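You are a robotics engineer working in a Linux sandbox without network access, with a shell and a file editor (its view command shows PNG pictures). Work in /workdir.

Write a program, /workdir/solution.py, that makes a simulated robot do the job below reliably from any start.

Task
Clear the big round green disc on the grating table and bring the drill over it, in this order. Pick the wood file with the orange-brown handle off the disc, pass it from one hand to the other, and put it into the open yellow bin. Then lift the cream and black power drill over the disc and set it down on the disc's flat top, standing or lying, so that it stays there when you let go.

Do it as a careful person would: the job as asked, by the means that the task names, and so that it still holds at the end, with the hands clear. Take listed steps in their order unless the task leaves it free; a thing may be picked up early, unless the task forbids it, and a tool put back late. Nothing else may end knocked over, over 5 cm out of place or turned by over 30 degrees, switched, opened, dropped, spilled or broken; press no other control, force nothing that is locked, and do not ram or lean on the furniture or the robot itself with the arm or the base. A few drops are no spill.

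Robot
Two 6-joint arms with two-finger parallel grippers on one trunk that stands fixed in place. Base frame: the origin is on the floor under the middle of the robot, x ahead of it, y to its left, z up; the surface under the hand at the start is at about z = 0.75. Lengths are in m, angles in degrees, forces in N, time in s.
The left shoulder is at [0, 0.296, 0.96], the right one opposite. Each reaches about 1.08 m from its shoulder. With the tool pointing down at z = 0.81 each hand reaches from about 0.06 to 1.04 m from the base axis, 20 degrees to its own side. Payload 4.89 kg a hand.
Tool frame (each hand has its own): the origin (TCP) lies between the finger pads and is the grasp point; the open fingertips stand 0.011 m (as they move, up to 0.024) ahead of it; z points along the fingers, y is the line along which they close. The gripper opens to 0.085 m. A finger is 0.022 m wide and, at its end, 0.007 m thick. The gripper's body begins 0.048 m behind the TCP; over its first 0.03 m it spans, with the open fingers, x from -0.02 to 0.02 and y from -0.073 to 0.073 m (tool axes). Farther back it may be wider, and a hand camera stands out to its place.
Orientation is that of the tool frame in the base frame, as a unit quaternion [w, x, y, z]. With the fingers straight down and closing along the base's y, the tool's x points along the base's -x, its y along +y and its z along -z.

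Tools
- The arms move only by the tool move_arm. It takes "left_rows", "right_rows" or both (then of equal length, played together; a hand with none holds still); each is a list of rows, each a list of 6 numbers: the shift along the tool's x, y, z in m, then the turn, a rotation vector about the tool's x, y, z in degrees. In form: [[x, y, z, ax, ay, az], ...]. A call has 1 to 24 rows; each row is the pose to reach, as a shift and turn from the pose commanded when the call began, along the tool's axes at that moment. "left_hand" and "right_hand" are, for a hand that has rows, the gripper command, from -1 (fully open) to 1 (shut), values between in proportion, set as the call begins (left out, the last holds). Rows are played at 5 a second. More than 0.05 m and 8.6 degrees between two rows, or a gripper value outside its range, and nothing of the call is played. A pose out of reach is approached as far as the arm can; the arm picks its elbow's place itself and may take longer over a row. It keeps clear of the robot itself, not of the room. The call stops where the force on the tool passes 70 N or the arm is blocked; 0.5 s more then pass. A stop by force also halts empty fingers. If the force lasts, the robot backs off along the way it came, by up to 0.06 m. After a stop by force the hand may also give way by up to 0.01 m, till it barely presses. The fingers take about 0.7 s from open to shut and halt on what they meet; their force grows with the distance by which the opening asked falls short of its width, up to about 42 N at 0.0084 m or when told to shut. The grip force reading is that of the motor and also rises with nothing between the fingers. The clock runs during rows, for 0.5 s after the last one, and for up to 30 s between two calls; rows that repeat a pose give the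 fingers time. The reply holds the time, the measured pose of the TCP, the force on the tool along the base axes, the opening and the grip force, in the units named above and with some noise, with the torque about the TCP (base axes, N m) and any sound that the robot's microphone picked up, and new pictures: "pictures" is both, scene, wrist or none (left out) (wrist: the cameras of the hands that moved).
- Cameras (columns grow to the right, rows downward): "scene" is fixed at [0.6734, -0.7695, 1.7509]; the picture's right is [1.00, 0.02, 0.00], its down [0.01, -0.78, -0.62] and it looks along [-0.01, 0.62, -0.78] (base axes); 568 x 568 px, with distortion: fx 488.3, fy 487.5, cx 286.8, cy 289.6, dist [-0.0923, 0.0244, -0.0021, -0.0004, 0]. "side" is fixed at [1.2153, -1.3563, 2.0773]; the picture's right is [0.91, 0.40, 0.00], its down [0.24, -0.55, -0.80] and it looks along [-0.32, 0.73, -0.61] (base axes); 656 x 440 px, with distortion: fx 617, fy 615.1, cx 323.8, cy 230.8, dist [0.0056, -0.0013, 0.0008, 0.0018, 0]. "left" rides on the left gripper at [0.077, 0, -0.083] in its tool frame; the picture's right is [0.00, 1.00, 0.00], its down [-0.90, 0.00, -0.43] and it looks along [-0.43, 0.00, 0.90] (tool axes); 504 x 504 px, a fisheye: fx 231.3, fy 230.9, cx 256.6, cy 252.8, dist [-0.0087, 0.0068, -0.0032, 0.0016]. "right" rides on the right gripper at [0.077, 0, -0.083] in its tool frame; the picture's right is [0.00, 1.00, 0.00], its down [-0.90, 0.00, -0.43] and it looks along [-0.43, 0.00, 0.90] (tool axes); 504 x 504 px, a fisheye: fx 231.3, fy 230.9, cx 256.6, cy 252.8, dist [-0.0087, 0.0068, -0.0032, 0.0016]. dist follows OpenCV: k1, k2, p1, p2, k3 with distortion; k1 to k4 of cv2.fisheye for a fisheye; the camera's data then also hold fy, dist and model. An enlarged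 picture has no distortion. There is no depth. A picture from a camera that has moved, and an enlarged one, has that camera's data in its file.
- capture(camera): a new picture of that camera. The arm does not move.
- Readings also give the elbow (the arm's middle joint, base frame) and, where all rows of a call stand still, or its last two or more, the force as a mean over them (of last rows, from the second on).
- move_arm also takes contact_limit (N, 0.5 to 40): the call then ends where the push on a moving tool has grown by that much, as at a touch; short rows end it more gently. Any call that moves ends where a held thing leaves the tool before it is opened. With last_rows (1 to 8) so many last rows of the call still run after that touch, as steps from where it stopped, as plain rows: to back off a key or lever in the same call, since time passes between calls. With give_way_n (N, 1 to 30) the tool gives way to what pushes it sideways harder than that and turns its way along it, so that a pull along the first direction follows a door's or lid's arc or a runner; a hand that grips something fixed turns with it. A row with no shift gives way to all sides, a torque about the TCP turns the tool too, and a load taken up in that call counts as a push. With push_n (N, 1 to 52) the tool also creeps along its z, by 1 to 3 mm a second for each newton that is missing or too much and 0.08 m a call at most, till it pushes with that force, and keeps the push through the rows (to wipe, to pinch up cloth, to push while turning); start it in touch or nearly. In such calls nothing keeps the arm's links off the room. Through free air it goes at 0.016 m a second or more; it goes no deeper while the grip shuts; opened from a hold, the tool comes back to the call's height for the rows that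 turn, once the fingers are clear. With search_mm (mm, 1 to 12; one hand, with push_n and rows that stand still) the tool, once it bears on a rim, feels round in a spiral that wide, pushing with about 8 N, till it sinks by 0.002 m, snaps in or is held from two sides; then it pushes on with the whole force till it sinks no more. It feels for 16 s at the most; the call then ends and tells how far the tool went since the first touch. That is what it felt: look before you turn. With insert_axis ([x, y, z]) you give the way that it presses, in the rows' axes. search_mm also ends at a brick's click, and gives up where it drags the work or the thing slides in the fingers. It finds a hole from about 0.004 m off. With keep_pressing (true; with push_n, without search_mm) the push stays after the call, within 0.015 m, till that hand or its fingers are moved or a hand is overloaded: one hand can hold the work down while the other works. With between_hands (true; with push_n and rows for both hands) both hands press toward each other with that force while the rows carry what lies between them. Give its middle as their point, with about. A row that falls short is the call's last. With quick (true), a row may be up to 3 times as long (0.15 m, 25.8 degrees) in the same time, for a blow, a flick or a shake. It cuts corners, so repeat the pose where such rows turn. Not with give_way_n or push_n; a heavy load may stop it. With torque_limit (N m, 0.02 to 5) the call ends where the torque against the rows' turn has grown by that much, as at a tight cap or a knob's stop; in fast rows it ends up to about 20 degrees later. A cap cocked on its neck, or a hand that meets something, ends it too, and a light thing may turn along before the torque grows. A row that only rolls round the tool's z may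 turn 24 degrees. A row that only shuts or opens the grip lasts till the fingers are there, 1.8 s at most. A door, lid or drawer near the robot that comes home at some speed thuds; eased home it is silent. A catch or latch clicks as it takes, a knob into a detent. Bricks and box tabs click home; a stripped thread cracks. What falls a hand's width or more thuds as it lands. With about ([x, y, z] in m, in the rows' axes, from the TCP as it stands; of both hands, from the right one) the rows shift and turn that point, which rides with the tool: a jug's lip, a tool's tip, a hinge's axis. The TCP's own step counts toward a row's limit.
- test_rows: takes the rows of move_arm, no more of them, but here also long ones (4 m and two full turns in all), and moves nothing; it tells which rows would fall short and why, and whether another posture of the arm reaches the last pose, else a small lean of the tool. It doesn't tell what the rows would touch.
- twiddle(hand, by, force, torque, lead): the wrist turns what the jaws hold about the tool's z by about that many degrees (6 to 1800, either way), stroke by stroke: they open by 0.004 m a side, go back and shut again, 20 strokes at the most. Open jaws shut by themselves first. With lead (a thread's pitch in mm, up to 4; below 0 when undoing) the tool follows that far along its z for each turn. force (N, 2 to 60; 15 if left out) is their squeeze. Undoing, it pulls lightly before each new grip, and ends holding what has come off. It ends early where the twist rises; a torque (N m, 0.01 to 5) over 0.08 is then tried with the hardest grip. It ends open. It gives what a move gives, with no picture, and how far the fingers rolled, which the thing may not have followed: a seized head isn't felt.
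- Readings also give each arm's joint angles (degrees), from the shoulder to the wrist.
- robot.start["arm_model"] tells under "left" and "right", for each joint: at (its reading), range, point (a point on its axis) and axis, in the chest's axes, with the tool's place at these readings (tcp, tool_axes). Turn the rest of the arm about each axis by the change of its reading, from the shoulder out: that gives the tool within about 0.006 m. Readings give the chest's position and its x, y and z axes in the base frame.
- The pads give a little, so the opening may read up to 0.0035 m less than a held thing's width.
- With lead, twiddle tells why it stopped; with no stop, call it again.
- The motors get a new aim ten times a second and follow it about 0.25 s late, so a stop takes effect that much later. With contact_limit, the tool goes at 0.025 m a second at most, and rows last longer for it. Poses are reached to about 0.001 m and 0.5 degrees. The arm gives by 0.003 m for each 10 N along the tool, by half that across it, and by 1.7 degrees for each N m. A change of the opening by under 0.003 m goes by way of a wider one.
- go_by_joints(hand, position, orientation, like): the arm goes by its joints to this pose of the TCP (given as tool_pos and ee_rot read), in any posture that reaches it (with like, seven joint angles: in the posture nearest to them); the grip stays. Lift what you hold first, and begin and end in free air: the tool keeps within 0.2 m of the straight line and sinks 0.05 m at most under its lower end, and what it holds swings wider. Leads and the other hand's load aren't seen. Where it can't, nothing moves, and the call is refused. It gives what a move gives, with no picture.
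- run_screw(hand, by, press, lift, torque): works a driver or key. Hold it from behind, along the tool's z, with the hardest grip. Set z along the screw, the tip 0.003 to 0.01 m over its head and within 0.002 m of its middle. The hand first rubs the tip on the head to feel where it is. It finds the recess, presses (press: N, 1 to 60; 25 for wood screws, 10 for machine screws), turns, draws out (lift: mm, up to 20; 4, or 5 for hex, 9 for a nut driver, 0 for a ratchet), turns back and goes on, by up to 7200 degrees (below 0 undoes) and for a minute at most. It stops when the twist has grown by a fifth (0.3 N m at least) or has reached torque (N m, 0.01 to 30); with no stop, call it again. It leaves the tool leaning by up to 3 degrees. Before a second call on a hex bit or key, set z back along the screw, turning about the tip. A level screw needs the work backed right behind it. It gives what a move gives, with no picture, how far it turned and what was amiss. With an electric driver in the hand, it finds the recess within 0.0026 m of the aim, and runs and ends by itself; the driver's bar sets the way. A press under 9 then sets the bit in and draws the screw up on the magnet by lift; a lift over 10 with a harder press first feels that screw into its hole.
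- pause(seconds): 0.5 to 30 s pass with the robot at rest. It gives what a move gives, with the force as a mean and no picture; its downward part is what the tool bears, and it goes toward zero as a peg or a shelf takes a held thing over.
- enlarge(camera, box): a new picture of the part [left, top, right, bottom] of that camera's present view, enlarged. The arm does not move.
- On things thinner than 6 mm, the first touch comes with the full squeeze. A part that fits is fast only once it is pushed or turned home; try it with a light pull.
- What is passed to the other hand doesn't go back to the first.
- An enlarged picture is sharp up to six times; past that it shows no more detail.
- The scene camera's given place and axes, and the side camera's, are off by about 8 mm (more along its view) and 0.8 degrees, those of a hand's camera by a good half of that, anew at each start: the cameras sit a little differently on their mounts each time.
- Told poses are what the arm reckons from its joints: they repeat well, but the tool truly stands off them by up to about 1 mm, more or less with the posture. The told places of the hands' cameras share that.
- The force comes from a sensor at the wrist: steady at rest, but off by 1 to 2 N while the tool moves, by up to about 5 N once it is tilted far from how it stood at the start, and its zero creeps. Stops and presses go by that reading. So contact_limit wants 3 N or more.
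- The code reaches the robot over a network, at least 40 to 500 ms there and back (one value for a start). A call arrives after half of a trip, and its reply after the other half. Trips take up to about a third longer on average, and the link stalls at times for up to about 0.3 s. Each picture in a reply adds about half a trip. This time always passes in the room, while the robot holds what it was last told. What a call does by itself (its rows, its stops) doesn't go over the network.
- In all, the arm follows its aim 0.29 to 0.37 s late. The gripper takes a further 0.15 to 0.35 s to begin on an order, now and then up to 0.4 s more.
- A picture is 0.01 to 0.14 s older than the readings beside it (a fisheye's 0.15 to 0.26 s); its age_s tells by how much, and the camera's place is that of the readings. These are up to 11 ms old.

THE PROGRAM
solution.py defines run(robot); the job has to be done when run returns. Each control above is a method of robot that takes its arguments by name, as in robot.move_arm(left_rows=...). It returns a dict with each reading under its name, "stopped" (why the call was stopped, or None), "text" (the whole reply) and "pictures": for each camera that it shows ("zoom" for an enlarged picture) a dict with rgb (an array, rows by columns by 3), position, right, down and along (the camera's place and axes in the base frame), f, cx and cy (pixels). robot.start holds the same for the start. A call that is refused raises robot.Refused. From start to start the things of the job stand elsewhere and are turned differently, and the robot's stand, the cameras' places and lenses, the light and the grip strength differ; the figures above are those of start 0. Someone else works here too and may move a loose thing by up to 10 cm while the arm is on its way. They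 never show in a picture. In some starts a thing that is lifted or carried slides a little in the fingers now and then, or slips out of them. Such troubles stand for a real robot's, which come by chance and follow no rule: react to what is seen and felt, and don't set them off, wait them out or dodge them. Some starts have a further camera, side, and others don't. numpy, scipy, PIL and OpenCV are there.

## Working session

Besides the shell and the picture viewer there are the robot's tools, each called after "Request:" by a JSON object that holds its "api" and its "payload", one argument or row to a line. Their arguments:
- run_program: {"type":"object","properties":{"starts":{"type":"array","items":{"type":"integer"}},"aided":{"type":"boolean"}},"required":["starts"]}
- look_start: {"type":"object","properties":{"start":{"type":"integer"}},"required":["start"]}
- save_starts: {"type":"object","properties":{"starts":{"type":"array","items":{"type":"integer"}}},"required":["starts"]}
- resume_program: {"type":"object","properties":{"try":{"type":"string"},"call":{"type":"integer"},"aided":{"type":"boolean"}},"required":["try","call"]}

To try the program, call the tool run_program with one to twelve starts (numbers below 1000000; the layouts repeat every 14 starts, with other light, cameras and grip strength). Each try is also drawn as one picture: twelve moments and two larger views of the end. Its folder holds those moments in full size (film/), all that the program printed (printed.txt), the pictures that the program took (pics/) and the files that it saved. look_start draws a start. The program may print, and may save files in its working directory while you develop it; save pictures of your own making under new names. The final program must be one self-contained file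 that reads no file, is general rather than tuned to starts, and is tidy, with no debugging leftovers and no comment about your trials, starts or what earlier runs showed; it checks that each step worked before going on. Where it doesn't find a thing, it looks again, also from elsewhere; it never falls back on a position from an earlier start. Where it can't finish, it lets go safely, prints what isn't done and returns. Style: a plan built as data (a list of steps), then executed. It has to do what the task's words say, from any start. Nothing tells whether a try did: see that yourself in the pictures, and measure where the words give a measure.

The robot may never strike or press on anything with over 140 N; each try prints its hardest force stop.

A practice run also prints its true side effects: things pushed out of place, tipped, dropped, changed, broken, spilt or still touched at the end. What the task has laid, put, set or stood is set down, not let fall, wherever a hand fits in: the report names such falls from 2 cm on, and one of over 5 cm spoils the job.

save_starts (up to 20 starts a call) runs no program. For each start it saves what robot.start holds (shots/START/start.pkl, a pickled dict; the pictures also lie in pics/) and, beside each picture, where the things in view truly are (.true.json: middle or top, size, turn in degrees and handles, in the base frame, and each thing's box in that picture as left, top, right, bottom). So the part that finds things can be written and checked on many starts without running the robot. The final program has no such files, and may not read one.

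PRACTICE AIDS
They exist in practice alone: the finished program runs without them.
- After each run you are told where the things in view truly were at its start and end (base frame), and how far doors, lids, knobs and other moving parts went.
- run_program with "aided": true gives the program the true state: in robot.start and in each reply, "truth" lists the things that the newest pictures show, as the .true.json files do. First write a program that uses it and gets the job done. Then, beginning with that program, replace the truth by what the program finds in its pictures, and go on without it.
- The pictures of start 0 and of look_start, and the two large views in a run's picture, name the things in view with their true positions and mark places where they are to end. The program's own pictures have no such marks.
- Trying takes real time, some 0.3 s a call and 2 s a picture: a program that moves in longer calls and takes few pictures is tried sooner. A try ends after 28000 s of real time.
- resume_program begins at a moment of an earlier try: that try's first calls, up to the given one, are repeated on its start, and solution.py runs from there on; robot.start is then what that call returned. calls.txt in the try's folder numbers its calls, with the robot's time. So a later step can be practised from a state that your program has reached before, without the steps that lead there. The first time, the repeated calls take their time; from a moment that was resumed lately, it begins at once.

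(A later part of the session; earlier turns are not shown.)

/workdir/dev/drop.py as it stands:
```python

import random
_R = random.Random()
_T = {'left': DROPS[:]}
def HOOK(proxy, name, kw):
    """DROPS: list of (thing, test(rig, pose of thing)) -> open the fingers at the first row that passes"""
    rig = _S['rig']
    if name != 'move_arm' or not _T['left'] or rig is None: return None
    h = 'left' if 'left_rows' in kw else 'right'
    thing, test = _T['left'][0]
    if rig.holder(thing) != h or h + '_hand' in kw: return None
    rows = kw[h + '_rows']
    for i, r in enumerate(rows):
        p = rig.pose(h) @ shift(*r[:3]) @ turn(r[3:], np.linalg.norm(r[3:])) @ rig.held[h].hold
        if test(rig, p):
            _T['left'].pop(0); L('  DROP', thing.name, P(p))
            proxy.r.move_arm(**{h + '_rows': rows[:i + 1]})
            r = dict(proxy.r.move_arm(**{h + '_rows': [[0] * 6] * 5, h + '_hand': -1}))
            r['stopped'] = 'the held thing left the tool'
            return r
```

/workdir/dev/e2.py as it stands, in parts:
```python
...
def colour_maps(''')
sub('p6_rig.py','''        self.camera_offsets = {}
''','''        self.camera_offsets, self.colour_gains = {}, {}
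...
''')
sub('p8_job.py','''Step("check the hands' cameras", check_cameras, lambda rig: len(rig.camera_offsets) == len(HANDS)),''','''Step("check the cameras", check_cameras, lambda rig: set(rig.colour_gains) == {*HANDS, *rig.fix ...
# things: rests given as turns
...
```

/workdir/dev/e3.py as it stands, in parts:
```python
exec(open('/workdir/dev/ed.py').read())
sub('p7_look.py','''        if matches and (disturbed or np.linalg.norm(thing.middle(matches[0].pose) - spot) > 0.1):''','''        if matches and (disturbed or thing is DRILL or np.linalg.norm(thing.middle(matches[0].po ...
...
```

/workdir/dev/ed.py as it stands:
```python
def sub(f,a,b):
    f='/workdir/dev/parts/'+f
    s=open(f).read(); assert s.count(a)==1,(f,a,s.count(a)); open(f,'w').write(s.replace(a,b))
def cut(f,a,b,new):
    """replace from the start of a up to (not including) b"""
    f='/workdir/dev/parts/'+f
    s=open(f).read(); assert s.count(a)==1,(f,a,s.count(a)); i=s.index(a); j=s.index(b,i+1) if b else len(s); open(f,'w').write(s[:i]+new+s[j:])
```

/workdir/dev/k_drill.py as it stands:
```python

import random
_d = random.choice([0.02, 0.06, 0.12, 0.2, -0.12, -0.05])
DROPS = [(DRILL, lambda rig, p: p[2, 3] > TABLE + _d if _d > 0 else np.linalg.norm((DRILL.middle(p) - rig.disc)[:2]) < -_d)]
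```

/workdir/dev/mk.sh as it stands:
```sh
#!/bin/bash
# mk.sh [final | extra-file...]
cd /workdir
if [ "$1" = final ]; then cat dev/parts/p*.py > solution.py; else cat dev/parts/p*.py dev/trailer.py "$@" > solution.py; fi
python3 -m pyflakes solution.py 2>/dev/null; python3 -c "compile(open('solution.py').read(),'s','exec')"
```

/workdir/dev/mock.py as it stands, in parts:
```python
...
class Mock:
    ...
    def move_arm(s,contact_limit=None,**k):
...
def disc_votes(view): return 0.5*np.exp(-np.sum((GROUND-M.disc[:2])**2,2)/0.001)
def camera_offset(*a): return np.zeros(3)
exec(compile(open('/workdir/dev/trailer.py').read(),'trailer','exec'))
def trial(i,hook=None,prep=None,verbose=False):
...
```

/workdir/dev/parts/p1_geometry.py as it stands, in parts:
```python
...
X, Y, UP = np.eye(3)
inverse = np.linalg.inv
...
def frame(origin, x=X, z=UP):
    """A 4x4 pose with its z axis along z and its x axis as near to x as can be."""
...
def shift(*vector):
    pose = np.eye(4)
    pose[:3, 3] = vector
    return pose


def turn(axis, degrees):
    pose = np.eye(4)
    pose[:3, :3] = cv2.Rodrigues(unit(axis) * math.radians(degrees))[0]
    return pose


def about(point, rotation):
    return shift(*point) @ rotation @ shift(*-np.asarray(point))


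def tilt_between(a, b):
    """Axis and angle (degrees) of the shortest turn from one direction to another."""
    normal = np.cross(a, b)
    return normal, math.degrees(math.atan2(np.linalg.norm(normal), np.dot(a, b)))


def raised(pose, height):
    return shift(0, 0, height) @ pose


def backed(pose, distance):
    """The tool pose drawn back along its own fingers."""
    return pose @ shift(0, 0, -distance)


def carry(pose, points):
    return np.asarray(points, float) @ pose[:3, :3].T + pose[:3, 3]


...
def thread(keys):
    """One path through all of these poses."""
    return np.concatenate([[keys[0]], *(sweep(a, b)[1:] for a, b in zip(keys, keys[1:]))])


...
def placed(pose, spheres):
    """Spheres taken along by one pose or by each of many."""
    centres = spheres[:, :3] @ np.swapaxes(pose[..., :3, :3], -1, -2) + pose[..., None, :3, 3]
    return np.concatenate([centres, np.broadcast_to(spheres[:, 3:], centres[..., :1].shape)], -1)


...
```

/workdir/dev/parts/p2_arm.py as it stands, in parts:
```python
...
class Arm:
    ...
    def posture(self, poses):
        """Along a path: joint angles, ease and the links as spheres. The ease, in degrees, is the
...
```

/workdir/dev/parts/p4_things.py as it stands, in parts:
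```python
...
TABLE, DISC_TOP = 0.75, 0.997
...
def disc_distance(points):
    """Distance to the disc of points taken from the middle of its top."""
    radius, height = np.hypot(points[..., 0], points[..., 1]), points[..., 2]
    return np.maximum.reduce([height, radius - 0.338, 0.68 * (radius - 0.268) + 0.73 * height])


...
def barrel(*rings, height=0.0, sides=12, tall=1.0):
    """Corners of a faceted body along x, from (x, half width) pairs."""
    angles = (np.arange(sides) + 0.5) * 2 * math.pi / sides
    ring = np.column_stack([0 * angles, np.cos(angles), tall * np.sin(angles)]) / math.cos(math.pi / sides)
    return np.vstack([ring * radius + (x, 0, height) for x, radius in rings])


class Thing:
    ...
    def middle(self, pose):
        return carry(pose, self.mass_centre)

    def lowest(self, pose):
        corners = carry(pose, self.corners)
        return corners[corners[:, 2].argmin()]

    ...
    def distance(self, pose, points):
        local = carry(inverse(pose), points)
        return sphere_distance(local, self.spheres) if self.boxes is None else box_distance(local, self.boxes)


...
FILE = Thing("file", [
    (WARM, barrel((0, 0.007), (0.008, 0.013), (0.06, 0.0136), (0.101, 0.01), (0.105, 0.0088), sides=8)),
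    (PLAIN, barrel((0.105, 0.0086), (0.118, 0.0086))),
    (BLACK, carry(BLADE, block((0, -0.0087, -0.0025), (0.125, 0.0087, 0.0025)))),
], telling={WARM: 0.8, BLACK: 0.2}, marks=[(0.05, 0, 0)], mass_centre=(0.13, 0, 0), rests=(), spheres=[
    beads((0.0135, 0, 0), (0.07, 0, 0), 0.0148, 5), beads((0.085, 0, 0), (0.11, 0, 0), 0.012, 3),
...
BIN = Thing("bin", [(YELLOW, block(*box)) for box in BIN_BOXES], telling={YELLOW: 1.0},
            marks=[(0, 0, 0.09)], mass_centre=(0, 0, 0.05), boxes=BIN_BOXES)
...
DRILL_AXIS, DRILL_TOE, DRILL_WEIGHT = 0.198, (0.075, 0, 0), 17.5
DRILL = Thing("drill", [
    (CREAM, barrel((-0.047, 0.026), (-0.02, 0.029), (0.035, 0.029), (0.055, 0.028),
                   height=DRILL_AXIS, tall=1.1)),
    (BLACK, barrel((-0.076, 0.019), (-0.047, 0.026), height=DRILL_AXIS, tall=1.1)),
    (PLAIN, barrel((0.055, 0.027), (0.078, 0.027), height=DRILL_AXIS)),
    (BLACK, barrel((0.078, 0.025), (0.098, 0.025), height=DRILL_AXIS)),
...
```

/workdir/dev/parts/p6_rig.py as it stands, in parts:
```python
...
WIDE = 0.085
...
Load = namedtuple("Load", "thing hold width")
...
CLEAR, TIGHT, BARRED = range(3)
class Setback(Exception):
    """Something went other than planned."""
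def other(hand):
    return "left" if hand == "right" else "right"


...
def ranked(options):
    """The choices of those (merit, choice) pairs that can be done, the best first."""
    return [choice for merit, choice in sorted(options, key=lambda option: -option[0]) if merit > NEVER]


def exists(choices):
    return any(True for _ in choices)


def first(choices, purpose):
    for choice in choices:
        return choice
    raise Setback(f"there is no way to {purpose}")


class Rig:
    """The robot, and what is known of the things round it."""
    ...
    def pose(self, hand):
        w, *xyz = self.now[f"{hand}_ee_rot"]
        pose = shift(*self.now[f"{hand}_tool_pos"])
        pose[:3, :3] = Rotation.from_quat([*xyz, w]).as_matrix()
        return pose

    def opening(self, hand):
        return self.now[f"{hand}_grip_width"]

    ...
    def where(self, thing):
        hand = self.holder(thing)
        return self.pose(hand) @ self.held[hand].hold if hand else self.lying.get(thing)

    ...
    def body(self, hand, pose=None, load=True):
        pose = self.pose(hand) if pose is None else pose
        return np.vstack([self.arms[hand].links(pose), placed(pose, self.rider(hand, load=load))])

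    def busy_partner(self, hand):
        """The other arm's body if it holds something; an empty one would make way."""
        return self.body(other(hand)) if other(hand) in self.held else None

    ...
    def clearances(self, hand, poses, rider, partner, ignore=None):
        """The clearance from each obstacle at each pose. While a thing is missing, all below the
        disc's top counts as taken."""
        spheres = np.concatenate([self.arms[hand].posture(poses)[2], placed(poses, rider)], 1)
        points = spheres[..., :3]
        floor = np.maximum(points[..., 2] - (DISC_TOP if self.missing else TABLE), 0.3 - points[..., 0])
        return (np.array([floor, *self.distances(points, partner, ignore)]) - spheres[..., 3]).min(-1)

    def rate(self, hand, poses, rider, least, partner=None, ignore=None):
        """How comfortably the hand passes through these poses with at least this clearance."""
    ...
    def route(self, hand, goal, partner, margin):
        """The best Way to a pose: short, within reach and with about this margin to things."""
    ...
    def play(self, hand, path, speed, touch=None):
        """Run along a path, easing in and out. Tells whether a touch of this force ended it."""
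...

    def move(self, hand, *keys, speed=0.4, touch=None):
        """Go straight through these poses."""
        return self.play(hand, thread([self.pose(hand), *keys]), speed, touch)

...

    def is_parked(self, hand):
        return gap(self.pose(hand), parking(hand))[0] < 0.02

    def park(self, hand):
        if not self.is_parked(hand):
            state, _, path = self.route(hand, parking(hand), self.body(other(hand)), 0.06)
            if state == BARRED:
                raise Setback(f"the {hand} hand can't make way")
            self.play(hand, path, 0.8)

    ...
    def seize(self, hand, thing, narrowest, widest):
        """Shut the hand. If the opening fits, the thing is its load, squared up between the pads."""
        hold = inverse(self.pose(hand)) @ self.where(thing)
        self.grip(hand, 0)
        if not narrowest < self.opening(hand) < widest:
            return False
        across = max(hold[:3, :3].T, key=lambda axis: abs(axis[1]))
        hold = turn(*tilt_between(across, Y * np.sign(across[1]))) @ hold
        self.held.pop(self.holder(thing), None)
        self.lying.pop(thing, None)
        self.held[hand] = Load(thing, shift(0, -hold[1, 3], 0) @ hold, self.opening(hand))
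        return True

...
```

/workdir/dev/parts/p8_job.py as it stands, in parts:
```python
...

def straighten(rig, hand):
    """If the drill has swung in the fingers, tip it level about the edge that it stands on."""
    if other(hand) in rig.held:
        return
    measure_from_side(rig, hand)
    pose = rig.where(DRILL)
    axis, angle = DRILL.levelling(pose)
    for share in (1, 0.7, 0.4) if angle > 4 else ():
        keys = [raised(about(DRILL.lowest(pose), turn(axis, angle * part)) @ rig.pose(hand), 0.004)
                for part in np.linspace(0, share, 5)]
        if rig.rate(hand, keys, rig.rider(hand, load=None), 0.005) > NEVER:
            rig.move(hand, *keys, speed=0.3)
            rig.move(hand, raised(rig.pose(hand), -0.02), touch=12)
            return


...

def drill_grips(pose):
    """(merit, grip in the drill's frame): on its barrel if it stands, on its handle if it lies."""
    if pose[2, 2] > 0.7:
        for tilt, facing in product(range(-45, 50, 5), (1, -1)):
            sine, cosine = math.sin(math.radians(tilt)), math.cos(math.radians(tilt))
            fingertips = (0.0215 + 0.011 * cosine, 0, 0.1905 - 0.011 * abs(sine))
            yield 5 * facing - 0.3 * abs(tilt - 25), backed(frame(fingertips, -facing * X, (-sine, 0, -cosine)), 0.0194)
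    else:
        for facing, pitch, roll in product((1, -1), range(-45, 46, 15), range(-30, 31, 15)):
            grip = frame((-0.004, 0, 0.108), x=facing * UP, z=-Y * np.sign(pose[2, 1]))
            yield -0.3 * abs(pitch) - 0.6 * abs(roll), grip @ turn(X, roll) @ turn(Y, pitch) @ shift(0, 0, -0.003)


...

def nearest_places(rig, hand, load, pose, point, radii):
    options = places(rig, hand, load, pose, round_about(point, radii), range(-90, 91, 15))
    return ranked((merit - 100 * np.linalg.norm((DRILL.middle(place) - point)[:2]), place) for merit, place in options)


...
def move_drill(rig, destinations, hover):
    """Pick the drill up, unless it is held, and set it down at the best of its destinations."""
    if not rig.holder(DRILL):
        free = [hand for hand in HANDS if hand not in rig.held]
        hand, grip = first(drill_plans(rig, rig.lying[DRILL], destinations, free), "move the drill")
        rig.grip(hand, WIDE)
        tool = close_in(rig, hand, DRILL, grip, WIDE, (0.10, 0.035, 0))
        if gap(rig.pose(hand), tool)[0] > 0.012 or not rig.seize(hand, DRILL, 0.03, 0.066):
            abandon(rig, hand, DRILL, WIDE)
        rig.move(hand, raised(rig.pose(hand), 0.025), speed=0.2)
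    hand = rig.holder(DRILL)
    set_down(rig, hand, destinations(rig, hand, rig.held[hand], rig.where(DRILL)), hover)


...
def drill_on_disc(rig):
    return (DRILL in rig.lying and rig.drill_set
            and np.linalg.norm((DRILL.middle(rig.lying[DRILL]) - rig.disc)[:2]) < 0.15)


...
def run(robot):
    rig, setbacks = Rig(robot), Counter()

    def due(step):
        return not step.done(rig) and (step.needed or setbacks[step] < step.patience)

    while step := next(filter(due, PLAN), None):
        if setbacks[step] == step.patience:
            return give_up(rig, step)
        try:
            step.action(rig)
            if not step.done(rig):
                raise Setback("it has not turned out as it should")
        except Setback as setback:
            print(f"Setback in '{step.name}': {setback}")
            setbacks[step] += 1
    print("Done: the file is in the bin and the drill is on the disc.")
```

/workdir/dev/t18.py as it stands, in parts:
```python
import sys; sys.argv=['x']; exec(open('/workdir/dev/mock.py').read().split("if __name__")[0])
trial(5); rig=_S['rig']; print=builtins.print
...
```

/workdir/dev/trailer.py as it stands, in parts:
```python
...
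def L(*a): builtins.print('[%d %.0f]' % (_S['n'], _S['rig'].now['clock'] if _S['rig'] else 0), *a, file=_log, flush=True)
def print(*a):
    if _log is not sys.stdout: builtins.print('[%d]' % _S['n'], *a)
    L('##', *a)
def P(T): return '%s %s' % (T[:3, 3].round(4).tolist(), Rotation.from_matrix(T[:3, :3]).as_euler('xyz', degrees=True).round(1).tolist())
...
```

View /workdir/dev/m1.png

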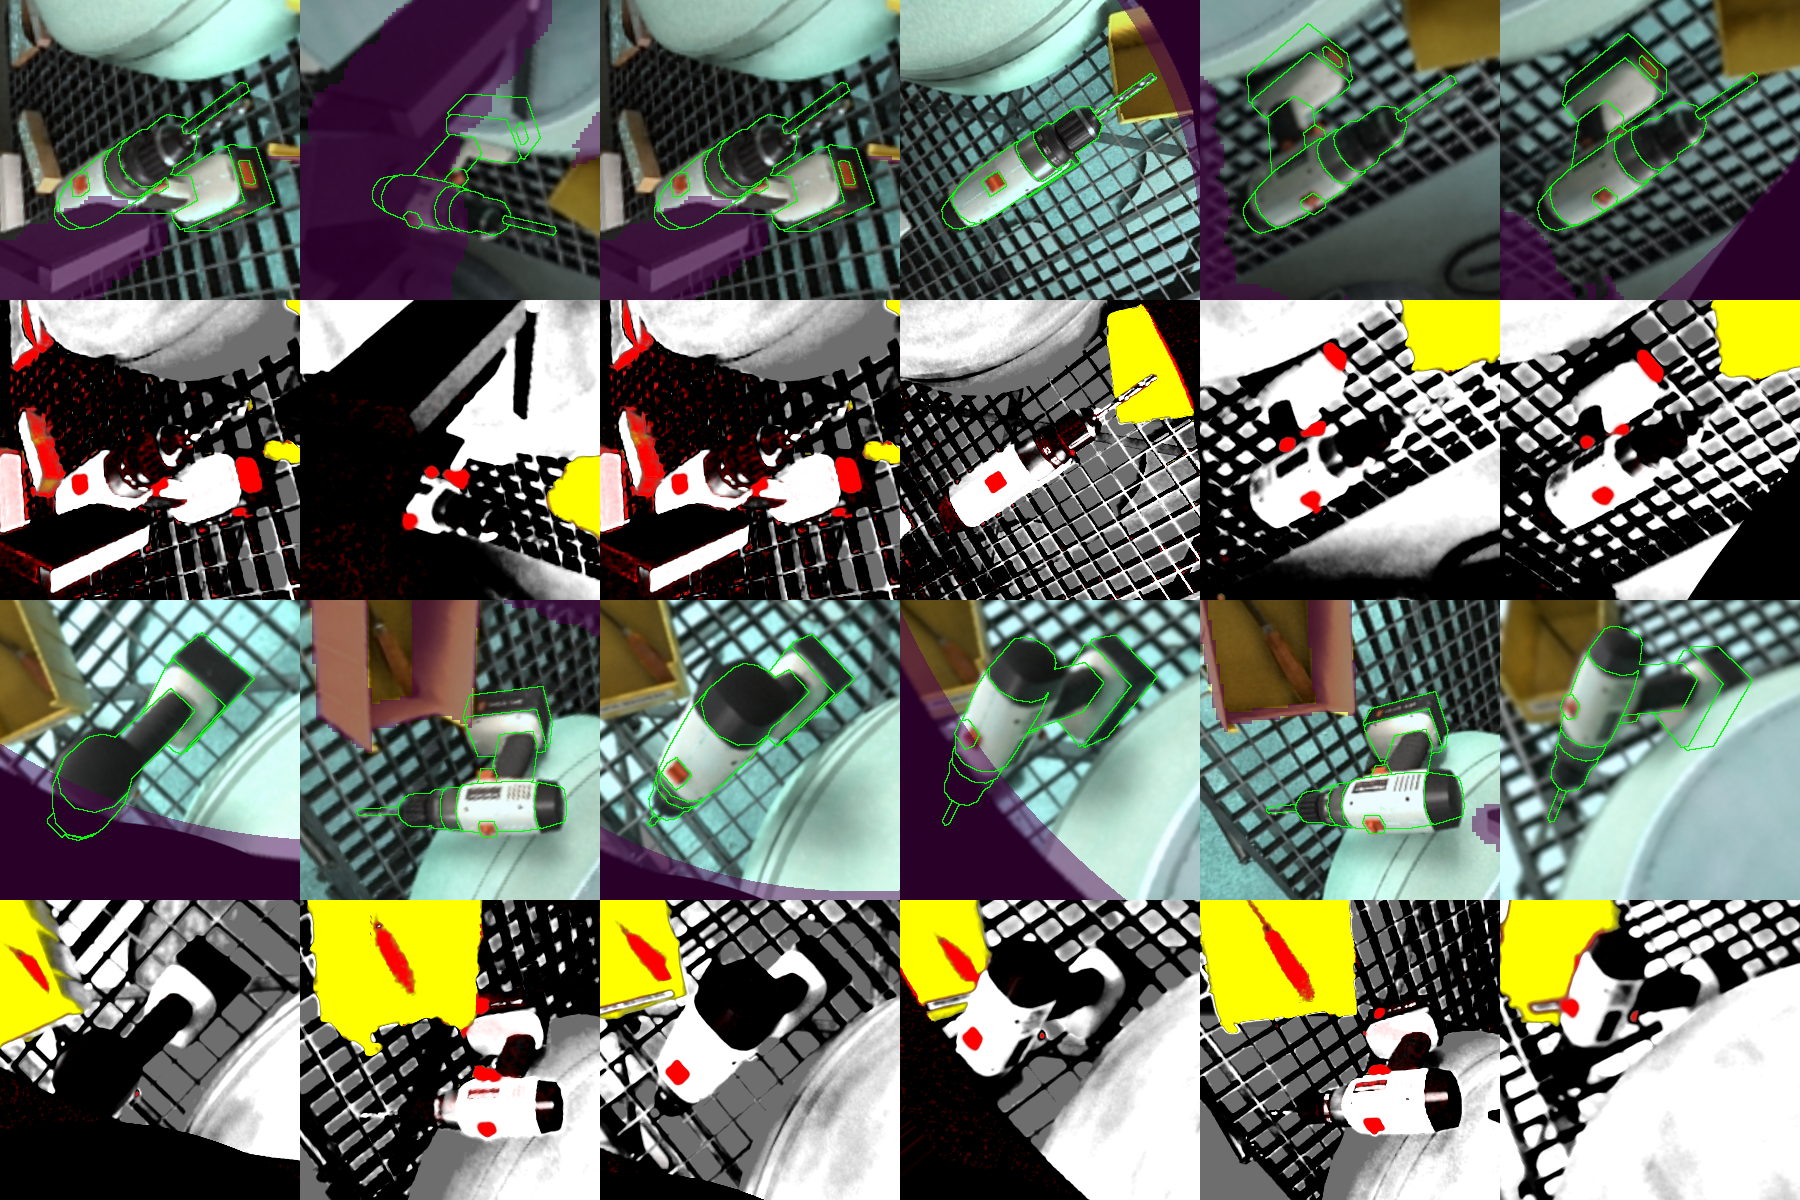

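```bash
cd /workdir/dev; cat > e4.py <<'E'
exec(open('/workdir/dev/ed.py').read())
sub('p8_job.py','''def straighten(rig, hand):''','''def tipping(tool, edge, axis, angle):
    """Tool poses that tip a held thing about an edge that it stands on."""
    return [raised(about(edge, turn(axis, angle * part)) @ tool, 0.004) for part in np.linspace(0, 1, 8)]


def straighten(rig, hand):''')
sub('p8_job.py','''        keys = [raised(about(DRILL.lowest(pose), turn(axis, angle * part)) @ rig.pose(hand), 0.004)
                for part in np.linspace(0, share, 5)]
''','''        keys = tipping(rig.pose(hand), DRILL.lowest(pose), axis, angle * share)
''')
cut('p8_job.py','def drill_grips','def nearest_places','''def is_tipped(pose):
    return pose[2, 0] < -0.5


def drill_grips(pose):
    """(merit, grip in the drill's frame): on its handle if it lies on its side, else on its barrel."""
    if abs(pose[2, 1]) > 0.7:
        for facing, pitch, roll in product((1, -1), range(-45, 46, 15), range(-30, 31, 15)):
            grip = frame((-0.004, 0, 0.108), x=facing * UP, z=-Y * np.sign(pose[2, 1]))
            yield -0.3 * abs(pitch) - 0.6 * abs(roll), backed(grip @ turn(X, roll) @ turn(Y, pitch), 0.003)
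    else:
        for tilt, facing in product(range(-45, 50, 5), (1, -1)):
            sine, cosine = math.sin(math.radians(tilt)), math.cos(math.radians(tilt))
            fingertips = (0.0215 + 0.011 * cosine, 0, 0.1905 - 0.011 * abs(sine))
            yield (5 * facing - 0.3 * abs(tilt - (-10 if is_tipped(pose) else 25)),
                   backed(frame(fingertips, -facing * X, (-sine, 0, -cosine)), 0.0194))


def lift_off(pose, tool):
    """Tool poses that take the drill just off the ground. If it is tipped, it is stood up first."""
    keys = tipping(tool, carry(pose, DRILL_TOE), *tilt_between(pose[:3, 2], UP)) if is_tipped(pose) else [tool]
    return [*keys, raised(keys[-1], 0.025)]


def drill_plans(rig, pose, destinations, hands):
    """Each (hand, grip) by which the drill can be taken from this pose to a destination, the best first."""
    options = []
    for hand, (merit, grip) in product(hands, drill_grips(pose)):
        rider = rig.rider(hand, WIDE, None)
        if (DRILL.distance(inverse(grip), rider[:, :3]) - rider[:, 3]).min() > 0.006:
            keys = [backed(pose @ grip, 0.1), *lift_off(pose, pose @ grip)]
            merit += rig.rate(hand, keys, rider, 0.002, ignore=DRILL) + 10 * (hand == rig.giver)
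            options.append((merit, (hand, grip, keys[-1] @ inverse(grip))))
    return ((hand, grip) for hand, grip, lifted in ranked(options)
            if exists(destinations(rig, hand, Load(DRILL, inverse(grip), 0.058), lifted)))


''')
sub('p8_job.py','''        rig.move(hand, raised(rig.pose(hand), 0.025), speed=0.2)
''','''        rig.move(hand, *lift_off(rig.where(DRILL), rig.pose(hand)), speed=0.2)
''')
sub('p8_job.py','''    return (DRILL in rig.lying and rig.drill_set
''','''    return (rig.drill_set and DRILL in rig.lying and not is_tipped(rig.lying[DRILL])
''')
E
python3 e4.py; cat > t10.py <<'E'
exec(open('/workdir/dev/mock.py').read().split("if __name__")[0])
import random
def colour_gains(*a): return np.ones(3)
def trial_drop(seed):
    R=random.Random(seed); i=seed%14; left=[1]; kind=R.choice([3,3,3,1,2,0]); 
    def hook(s,h):
        if left and s.att.get(h,(0,))[0] is DRILL and s.T[DRILL][2,3]>0.9:
            left.pop(); s.att.pop(h); s.w[h]=0.0
            for k in range(500):
                p=s.T[DRILL]; ondisc=R.random()<0.25
                at=s.disc+[R.uniform(-.1,.1),R.uniform(-.1,.1),0] if ondisc else np.array([p[0,3]+R.uniform(-.15,.05),p[1,3]+R.uniform(-.08,.08),TABLE])
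                q=shift(*at)@turn(UP,180+R.gauss(0,10 if kind==3 else 30))@DRILL.rests[kind]; sp=placed(q,DRILL.spheres)
                if ondisc and np.linalg.norm((sp[:,:3]-s.disc)[:,:2],axis=1).max()<0.24 or not ondisc and min((disc_distance(sp[:,:3]-s.disc)-sp[:,3]).min(),(BIN.distance(s.T[BIN],sp[:,:3])-sp[:,3]).min())>0.003 and np.linalg.norm((at-s.T[BIN][:3,3])[:2])>0.12: break
            s.T[DRILL]=q; s.notes.append('k%d %s'%(kind,(at-s.disc).round(2).tolist())); return True
    trial(i,hook,verbose=len(sys.argv)==2)
for a in sys.argv[1:]: trial_drop(int(a))
E
python3 - <<'E'
s=open('/workdir/dev/mock.py').read()
s=s.replace("def camera_offset(*a)","def colour_gains(*a): return np.ones(3)\ndef camera_offset(*a)")
open('/workdir/dev/mock.py','w').write(s)
E
(python3 t10.py $(seq 0 13) > a.txt 2>&1 & python3 t10.py $(seq 14 27) > b.txt 2>&1; wait); cat a.txt b.txt | sed "s/ Setback in 'set the drill on the disc': the drill slipped out of the right hand/SLIP/; s/'rel file 9', //; s/file[0-9]*@[0-9]* //; s/Setback in//g" | cut -c1-290
```

```text
0 t229 cpu15 calls113 pics46  ease14@102 disc-5@107 arm14@51 bin2@64 drill6@108 ['k1 [0.15, 0.5, -0.25]', 'rel drill -5'] ["SLIP"]
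1 t245 cpu26 calls117 pics46  ease8@104 disc-3@110 arm14@53 bin2@66 drill12@80 ['k3 [0.12, 0.4, -0.25]', 'rel drill -5'] ["SLIP"]
2 t283 cpu14 calls135 pics52  ease13@104 disc-3@129 arm14@51 bin1@66 drill4@130 ['k3 [0.16, 0.5, -0.25]', 'rel drill -5', 'rel drill -5'] ["SLIP"]
3 t262 cpu14 calls124 pics51  ease7@100 disc-3@118 arm-28@108 bin2@65 drill12@79 ['k3 [0.01, 0.51, -0.25]', 'rel drill -5'] ["SLIP"]
4 t277 cpu28 calls134 pics52  ease13@3 disc-3@128 arm-42@100 bin2@64 drill4@129 ['k3 [0.13, 0.44, -0.25]', 'rel drill -5', 'rel drill -5'] ["SLIP"]
5 t271 cpu23 calls132 pics52 ROOM ease8@47 disc-5@126 arm14@72 bin2@85 drill8@51 ['rel drill -5', 'k2 [0.09, 0.07, 0.0]', 'rel drill -5'] ["SLIP"]
6 t225 cpu9 calls114 pics50  ease14@77 disc-5@108 arm14@50 bin2@63 drill12@77 ['k2 [0.05, -0.05, 0.0]', 'rel drill -5'] ["SLIP"]
7 t184 cpu12 calls93 pics40  ease11@3 disc2@40 arm14@52 bin2@65 drill12@79 ['k3 [0.17, 0.39, -0.25]'] ["SLIP", "  'set the drill on the disc': there is no way to move the drill", "  'set the drill on the disc': there is no way to move the drill", ' Not done: set the drill on the disc; take
8 t173 cpu8 calls95 pics44  ease14@77 disc2@38 arm14@49 bin1@63 drill12@77 ['k3 [0.06, 0.39, -0.25]'] ["SLIP", "  'set the drill on the disc': there is no way to move the drill", "  'set the drill on the disc': there is no way to move the drill", ' Not done: set the drill on the disc; take
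9 t221 cpu15 calls110 pics46  ease7@98 disc-5@104 arm14@51 bin2@63 drill12@77 ['k1 [0.04, 0.39, -0.25]', 'rel drill -5'] ["SLIP"]
10 t218 cpu9 calls115 pics51  ease10@3 disc-5@109 arm14@52 bin2@64 drill12@78 ['k2 [0.08, 0.01, 0.0]', 'rel drill -5'] ["SLIP"]
11 t215 cpu24 calls110 pics46  ease18@82 disc2@41 arm14@52 bin1@66 drill12@78 ['k1 [0.15, 0.48, -0.25]', 'rel drill -5'] ["SLIP", "  'set the drill on the disc': there is no way to set the drill down", "  'set the drill on the disc': there is no way to set the drill down", ' Not done: set 
12 t213 cpu15 calls109 pics46  ease18@78 disc2@41 arm14@51 bin2@64 drill9@107 ['k1 [0.09, 0.42, -0.25]', 'rel drill -5'] ["SLIP", "  'set the drill on the disc': there is no way to set the drill down", "  'set the drill on the disc': there is no way to set the drill down", ' Not done: set 
13 t262 cpu12 calls119 pics46  ease14@96 disc-3@113 arm11@104 bin2@66 drill4@114 ['k3 [0.17, 0.48, -0.25]', 'rel drill -5'] ["SLIP"]
0 t283 cpu24 calls135 pics52  ease11@104 disc-3@129 arm-47@101 bin2@64 drill4@130 ['k3 [0.13, 0.44, -0.25]', 'rel drill -5', 'rel drill -5'] ["SLIP"]
1 t258 cpu25 calls124 pics51  ease8@111 disc-3@118 arm-38@108 bin2@66 drill12@80 ['k3 [-0.01, 0.39, -0.25]', 'rel drill -5'] ["SLIP"]
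2 t287 cpu28 calls135 pics52  ease7@123 disc-3@129 arm-14@101 bin1@66 drill12@80 ['k3 [0.1, 0.52, -0.25]', 'rel drill -5', 'rel drill -5'] ["SLIP"]
3 t236 cpu15 calls116 pics46  ease10@3 disc2@41 arm14@51 bin2@65 drill12@79 ['k2 [0.09, 0.45, -0.25]', 'rel drill -5'] ["SLIP", "  'set the drill on the disc': there is no way to set the drill down", "  'set the drill on the disc': there is no way to set the drill down", ' Not done: set th
4 t225 cpu9 calls117 pics51  ease11@106 disc-3@111 arm14@52 bin2@64 drill12@78 ['k3 [0.08, -0.08, 0.0]', 'rel drill -5'] ["SLIP"]
5 t282 cpu23 calls140 pics57 ROOM ease8@47 disc-3@133 arm14@72 bin2@85 drill8@51 ['rel drill -5', 'k0 [0.08, -0.08, 0.0]', 'rel drill -5'] ["SLIP"]
6 t246 cpu13 calls114 pics45  ease14@77 disc-3@107 arm14@50 bin2@63 drill12@77 ['k0 [0.13, 0.51, -0.25]', 'rel drill -5'] ["SLIP"]
7 t189 cpu12 calls93 pics40  ease11@3 disc2@40 arm14@52 bin2@65 drill12@79 ['k3 [0.18, 0.39, -0.25]'] ["SLIP", "  'set the drill on the disc': there is no way to move the drill", "  'set the drill on the disc': there is no way to move the drill", ' Not done: set the drill on the disc; take
8 t241 cpu20 calls115 pics45  ease8@101 disc-3@108 arm14@49 bin1@63 drill12@77 ['k3 [0.14, 0.37, -0.25]', 'rel drill -5'] ["SLIP"]
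9 t248 cpu30 calls121 pics51  ease8@108 disc-3@115 arm14@51 bin2@63 drill12@77 ['k3 [-0.0, 0.45, -0.25]', 'rel drill -5'] ["SLIP"]
10 t230 cpu15 calls113 pics46  ease10@3 disc-3@107 arm14@52 bin2@64 drill4@108 ['k0 [0.1, 0.39, -0.25]', 'rel drill -5'] ["SLIP"]
11 t230 cpu16 calls114 pics46  ease18@82 disc-5@108 arm14@52 bin1@66 drill6@109 ['k1 [0.15, 0.36, -0.25]', 'rel drill -5'] ["SLIP"]
12 t240 cpu10 calls115 pics46  ease11@103 disc-3@109 arm14@51 bin2@64 drill12@78 ['k0 [0.12, 0.43, -0.25]', 'rel drill -5'] ["SLIP"]
13 t243 cpu11 calls115 pics46  ease19@3 disc-3@110 arm14@52 bin2@66 drill4@111 ['k0 [0.04, 0.4, -0.25]', 'rel drill -5'] ["SLIP"]
```

```bash
cd /workdir/dev; cat > e5.py <<'E'
exec(open('/workdir/dev/ed.py').read())
cut('p6_rig.py','    def move(self','    def is_parked','''    def make_way(self, hand, path, room):
        """Park the other hand if it is empty and leaves less than this room along the path."""
        if other(hand) not in self.held:
            if self.clearances(hand, path, self.rider(hand), self.body(other(hand)))[-1].min() < room:
                self.park(other(hand))

    def move(self, hand, *keys, speed=0.4, touch=None):
        """Go straight through these poses."""
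        path = thread([self.pose(hand), *keys])
        self.make_way(hand, path, 0.04)
        return self.play(hand, path, speed, touch)

    def reach(self, hand, goal, margin=0.05):
        """Find a way to a pose and take it."""
        state, _, path = self.route(hand, goal, self.busy_partner(hand), margin)
        if state == BARRED:
            raise Setback(f"the {hand} hand has no clear way")
        self.make_way(hand, path, 0.08)
        self.play(hand, path, 0.6 if hand in self.held else 1.0)

''')
E
python3 e5.py; cat > t11.py <<'E'
exec(open('/workdir/dev/t10.py').read().split('for a in sys.argv')[0])
_hw=Rig.has_way; cnt=[0]
def hw(s,hand,goal):
    w=s.route(hand,goal,s.busy_partner(hand),0.05)
    if w.state!=CLEAR and cnt[0]<3:
        cnt[0]+=1; j,e,_=s.arms[hand].posture(w.path); room=s.clearances(hand,w.path,s.rider(hand),None)
        builtins.print(hand,w.state,len(w.path),P(s.pose(hand)),P(goal),'ease',e.round().tolist(),'j',j[e.argmin()].round().tolist(),j[0].round().tolist(),j[-1].round().tolist(),'room',room.min(1),room[:,0],room[:,-1],file=sys.stderr)
    return w.state==CLEAR
Rig.has_way=hw
for a in (11,12,17): cnt[0]=0; trial_drop(a)
E
python3 t11.py x y 2>&1 | cut -c1-600
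```

```text
11 t215 cpu25 calls110 pics46  ease18@82 disc2@41 arm14@52 file8@67 bin1@66 drill12@78 ['rel file 9', 'k1 [0.15, 0.48, -0.25]', 'rel drill -5'] [" Setback in 'set the drill on the disc': the drill slipped out of the right hand", " Setback in 'set the drill on the disc': there is no way to set the drill down", " Setback in 'set the drill on the disc': there is no way to set the drill down", ' Not done: set the drill on the disc; take the hands away']
12 t220 cpu14 calls111 pics46  ease18@78 disc2@41 arm14@51 file8@67 bin2@64 drill9@107 ['rel file 9', 'k1 [0.09, 0.42, -0.25]', 'rel drill -5'] [" Setback in 'set the drill on the disc': the drill slipped out of the right hand", " Setback in 'set the drill on the disc': there is no way to set the drill down", " Setback in 'set the drill on the disc': there is no way to set the drill down", ' Not done: set the drill on the disc; take the hands away']
3 t236 cpu14 calls116 pics46  ease10@3 disc2@41 arm14@51 file8@68 bin2@65 drill12@79 ['rel file 9', 'k2 [0.09, 0.45, -0.25]', 'rel drill -5'] [" Setback in 'set the drill on the disc': the drill slipped out of the right hand", " Setback in 'set the drill on the disc': there is no way to set the drill down", " Setback in 'set the drill on the disc': there is no way to set the drill down", ' Not done: set the drill on the disc; take the hands away']
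```

```bash
cd /workdir/dev; cat > e6.py <<'E'
exec(open('/workdir/dev/ed.py').read())
sub('p6_rig.py','''        """Shut the hand. If the opening fits, the thing is its load, squared up between the pads."""''','''        """Shut the hand. If the opening fits, the thing is its load. The pads square it up, unless
        it is heavy and gripped aslant."""''')
sub('p6_rig.py','''        hold = turn(*tilt_between(across, Y * np.sign(across[1]))) @ hold
''','''        axis, angle = tilt_between(across, Y * np.sign(across[1]))
        if thing is FILE or angle < 8:
            hold = turn(axis, angle) @ hold
            hold[1, 3] = 0
''')
sub('p6_rig.py','Load(thing, shift(0, -hold[1, 3], 0) @ hold, self.opening(hand))','Load(thing, hold, self.opening(hand))')
E
python3 e6.py; (python3 t10.py 2 3 4 11 12 13 14 15 16 17 28 29 30 31 > a.txt 2>&1 & python3 t10.py $(seq 32 45) > b.txt 2>&1; wait); cat a.txt b.txt | sed "s/ Setback in 'set the drill on the disc': the drill slipped out of the right hand/SLIP/; s/'rel file 9', //; s/file[0-9]*@[0-9]* //; s/Setback in//g" | cut -c1-250
```

```text
2 t290 cpu13 calls136 pics52  ease13@104 disc-3@130 arm14@51 bin1@66 drill4@131 ['k3 [0.16, 0.5, -0.25]', 'rel drill -5', 'rel drill -5'] ["SLIP"]
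3 t262 cpu14 calls124 pics51  ease7@100 disc-3@118 arm14@51 bin2@65 drill12@79 ['k3 [0.01, 0.51, -0.25]', 'rel drill -5'] ["SLIP"]
4 t277 cpu15 calls134 pics52  ease13@3 disc-3@128 arm14@52 bin2@64 drill4@129 ['k3 [0.13, 0.44, -0.25]', 'rel drill -5', 'rel drill -5'] ["SLIP"]
11 t229 cpu14 calls113 pics46  ease9@102 disc-5@107 arm14@52 bin1@66 drill12@78 ['k1 [0.15, 0.48, -0.25]', 'rel drill -5'] ["SLIP"]
12 t229 cpu9 calls113 pics46  ease8@102 disc-5@107 arm14@51 bin2@64 drill8@108 ['k1 [0.09, 0.42, -0.25]', 'rel drill -5'] ["SLIP"]
13 t262 cpu11 calls119 pics46  ease14@96 disc-3@113 arm14@52 bin2@66 drill4@114 ['k3 [0.17, 0.48, -0.25]', 'rel drill -5'] ["SLIP"]
0 t290 cpu16 calls136 pics52  ease11@104 disc-3@130 arm14@51 bin2@64 drill4@131 ['k3 [0.13, 0.44, -0.25]', 'rel drill -5', 'rel drill -5'] ["SLIP"]
1 t258 cpu25 calls124 pics51  ease8@111 disc-3@118 arm14@53 bin2@66 drill12@80 ['k3 [-0.01, 0.39, -0.25]', 'rel drill -5'] ["SLIP"]
2 t287 cpu24 calls135 pics52  ease7@123 disc-3@129 arm14@51 bin1@66 drill12@80 ['k3 [0.1, 0.52, -0.25]', 'rel drill -5', 'rel drill -5'] ["SLIP"]
3 t240 cpu13 calls115 pics46  ease10@3 disc-5@109 arm14@51 bin2@65 drill12@79 ['k2 [0.09, 0.45, -0.25]', 'rel drill -5'] ["SLIP"]
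0 t254 cpu14 calls118 pics46  ease9@94 disc-3@111 arm14@51 bin2@64 drill12@78 ['k3 [0.09, 0.47, -0.25]', 'rel drill -5'] ["SLIP"]
1 t222 cpu8 calls117 pics51  ease17@80 disc-5@111 arm14@53 bin2@66 drill12@80 ['k2 [0.09, -0.01, 0.0]', 'rel drill -5'] ["SLIP"]
2 t223 cpu9 calls117 pics51  ease18@84 disc-5@111 arm14@51 bin1@66 drill12@80 ['k2 [0.07, -0.05, 0.0]', 'rel drill -5'] ["SLIP"]
3 t254 cpu26 calls121 pics51  ease8@109 disc-3@115 arm14@51 bin2@65 drill12@79 ['k3 [0.02, 0.45, -0.25]', 'rel drill -5'] ["SLIP"]
4 t252 cpu24 calls122 pics51  ease5@98 disc-3@116 arm14@52 bin2@64 drill12@78 ['k3 [0.01, 0.47, -0.25]', 'rel drill -5'] ["SLIP"]
5 t274 cpu22 calls138 pics57 ROOM ease8@47 disc-5@132 arm14@72 bin2@85 drill8@51 ['rel drill -5', 'k2 [0.06, 0.09, 0.0]', 'rel drill -5'] ["SLIP"]
6 t230 cpu9 calls115 pics50  ease14@77 disc-5@109 arm14@50 bin2@63 drill12@77 ['k2 [0.08, 0.07, 0.0]', 'rel drill -5'] ["SLIP"]
7 t225 cpu14 calls117 pics51  ease9@96 disc-5@111 arm14@52 bin2@65 drill12@79 ['k2 [0.08, 0.07, 0.0]', 'rel drill -5'] ["SLIP"]
8 t232 cpu22 calls113 pics45  ease8@100 disc-3@107 arm14@49 bin1@63 drill12@77 ['k3 [0.11, 0.42, -0.25]', 'rel drill -5'] ["SLIP"]
9 t230 cpu14 calls113 pics46  ease18@81 disc-3@107 arm14@51 bin2@63 drill12@77 ['k0 [0.17, 0.47, -0.25]', 'rel drill -5'] ["SLIP"]
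10 t238 cpu24 calls115 pics46  ease10@3 disc-3@108 arm14@52 bin2@64 drill12@78 ['k0 [0.13, 0.38, -0.25]', 'rel drill -5'] ["SLIP"]
11 t254 cpu29 calls122 pics51  ease8@109 disc-3@116 arm14@52 bin1@66 drill9@117 ['k3 [-0.01, 0.39, -0.25]', 'rel drill -5'] ["SLIP"]
12 t225 cpu9 calls117 pics51  ease18@78 disc-5@111 arm14@51 bin2@64 drill12@78 ['k1 [0.06, -0.04, 0.0]', 'rel drill -5'] ["SLIP"]
13 t245 cpu19 calls116 pics46  ease11@112 disc-5@110 arm14@52 bin2@66 drill8@111 ['k1 [-0.01, 0.36, -0.25]', 'rel drill -5'] ["SLIP"]
0 t229 cpu9 calls118 pics51  ease18@82 disc-3@111 arm14@51 bin2@64 drill12@78 ['k0 [0.05, -0.05, 0.0]', 'rel drill -5'] ["SLIP"]
1 t182 cpu11 calls93 pics40  ease17@80 disc2@40 arm14@53 bin2@66 drill12@80 ['k3 [0.06, 0.44, -0.25]'] ["SLIP", "  'set the drill on the disc': there is no way to move the drill", "  'set the drill on the disc': there is no way to move the drill", ' 
2 t231 cpu10 calls114 pics46  ease14@103 disc-5@108 arm14@51 bin1@66 drill6@109 ['k1 [0.12, 0.38, -0.25]', 'rel drill -5'] ["SLIP"]
3 t261 cpu25 calls123 pics51  ease4@109 disc-3@116 arm14@51 bin2@65 drill12@79 ['k3 [0.03, 0.41, -0.25]', 'rel drill -5'] ["SLIP"]
```

```bash
cd /workdir/dev; python3 - <<'E'
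s=open('drop.py').read()
s=s.replace("""            r = dict(proxy.r.move_arm(""","""            if globals().get('TILT'):
                ax = rig.held[h].hold[:3, 0]; L('  TILT', TILT)
                proxy.r.move_arm(**{h + '_rows': [[0, 0, 0, *(ax * TILT * min(k, 4) / 4)] for k in range(1, 7)]})
            r = dict(proxy.r.move_arm(""")
open('drop.py','w').write(s)
open('k_drill.py','w').write('''
import random
_d = random.choice([0.06, 0.12, 0.2, -0.2, -0.12, -0.05])
TILT = random.choice([0, 0, 20, -20])
DROPS = [(DRILL, lambda rig, p: p[2, 3] > TABLE + _d if _d > 0 else np.linalg.norm((DRILL.middle(p) - rig.disc)[:2]) < -_d)]
''')
E
./mk.sh dev/k_drill.py dev/drop.py
```

```text
(no output)
```

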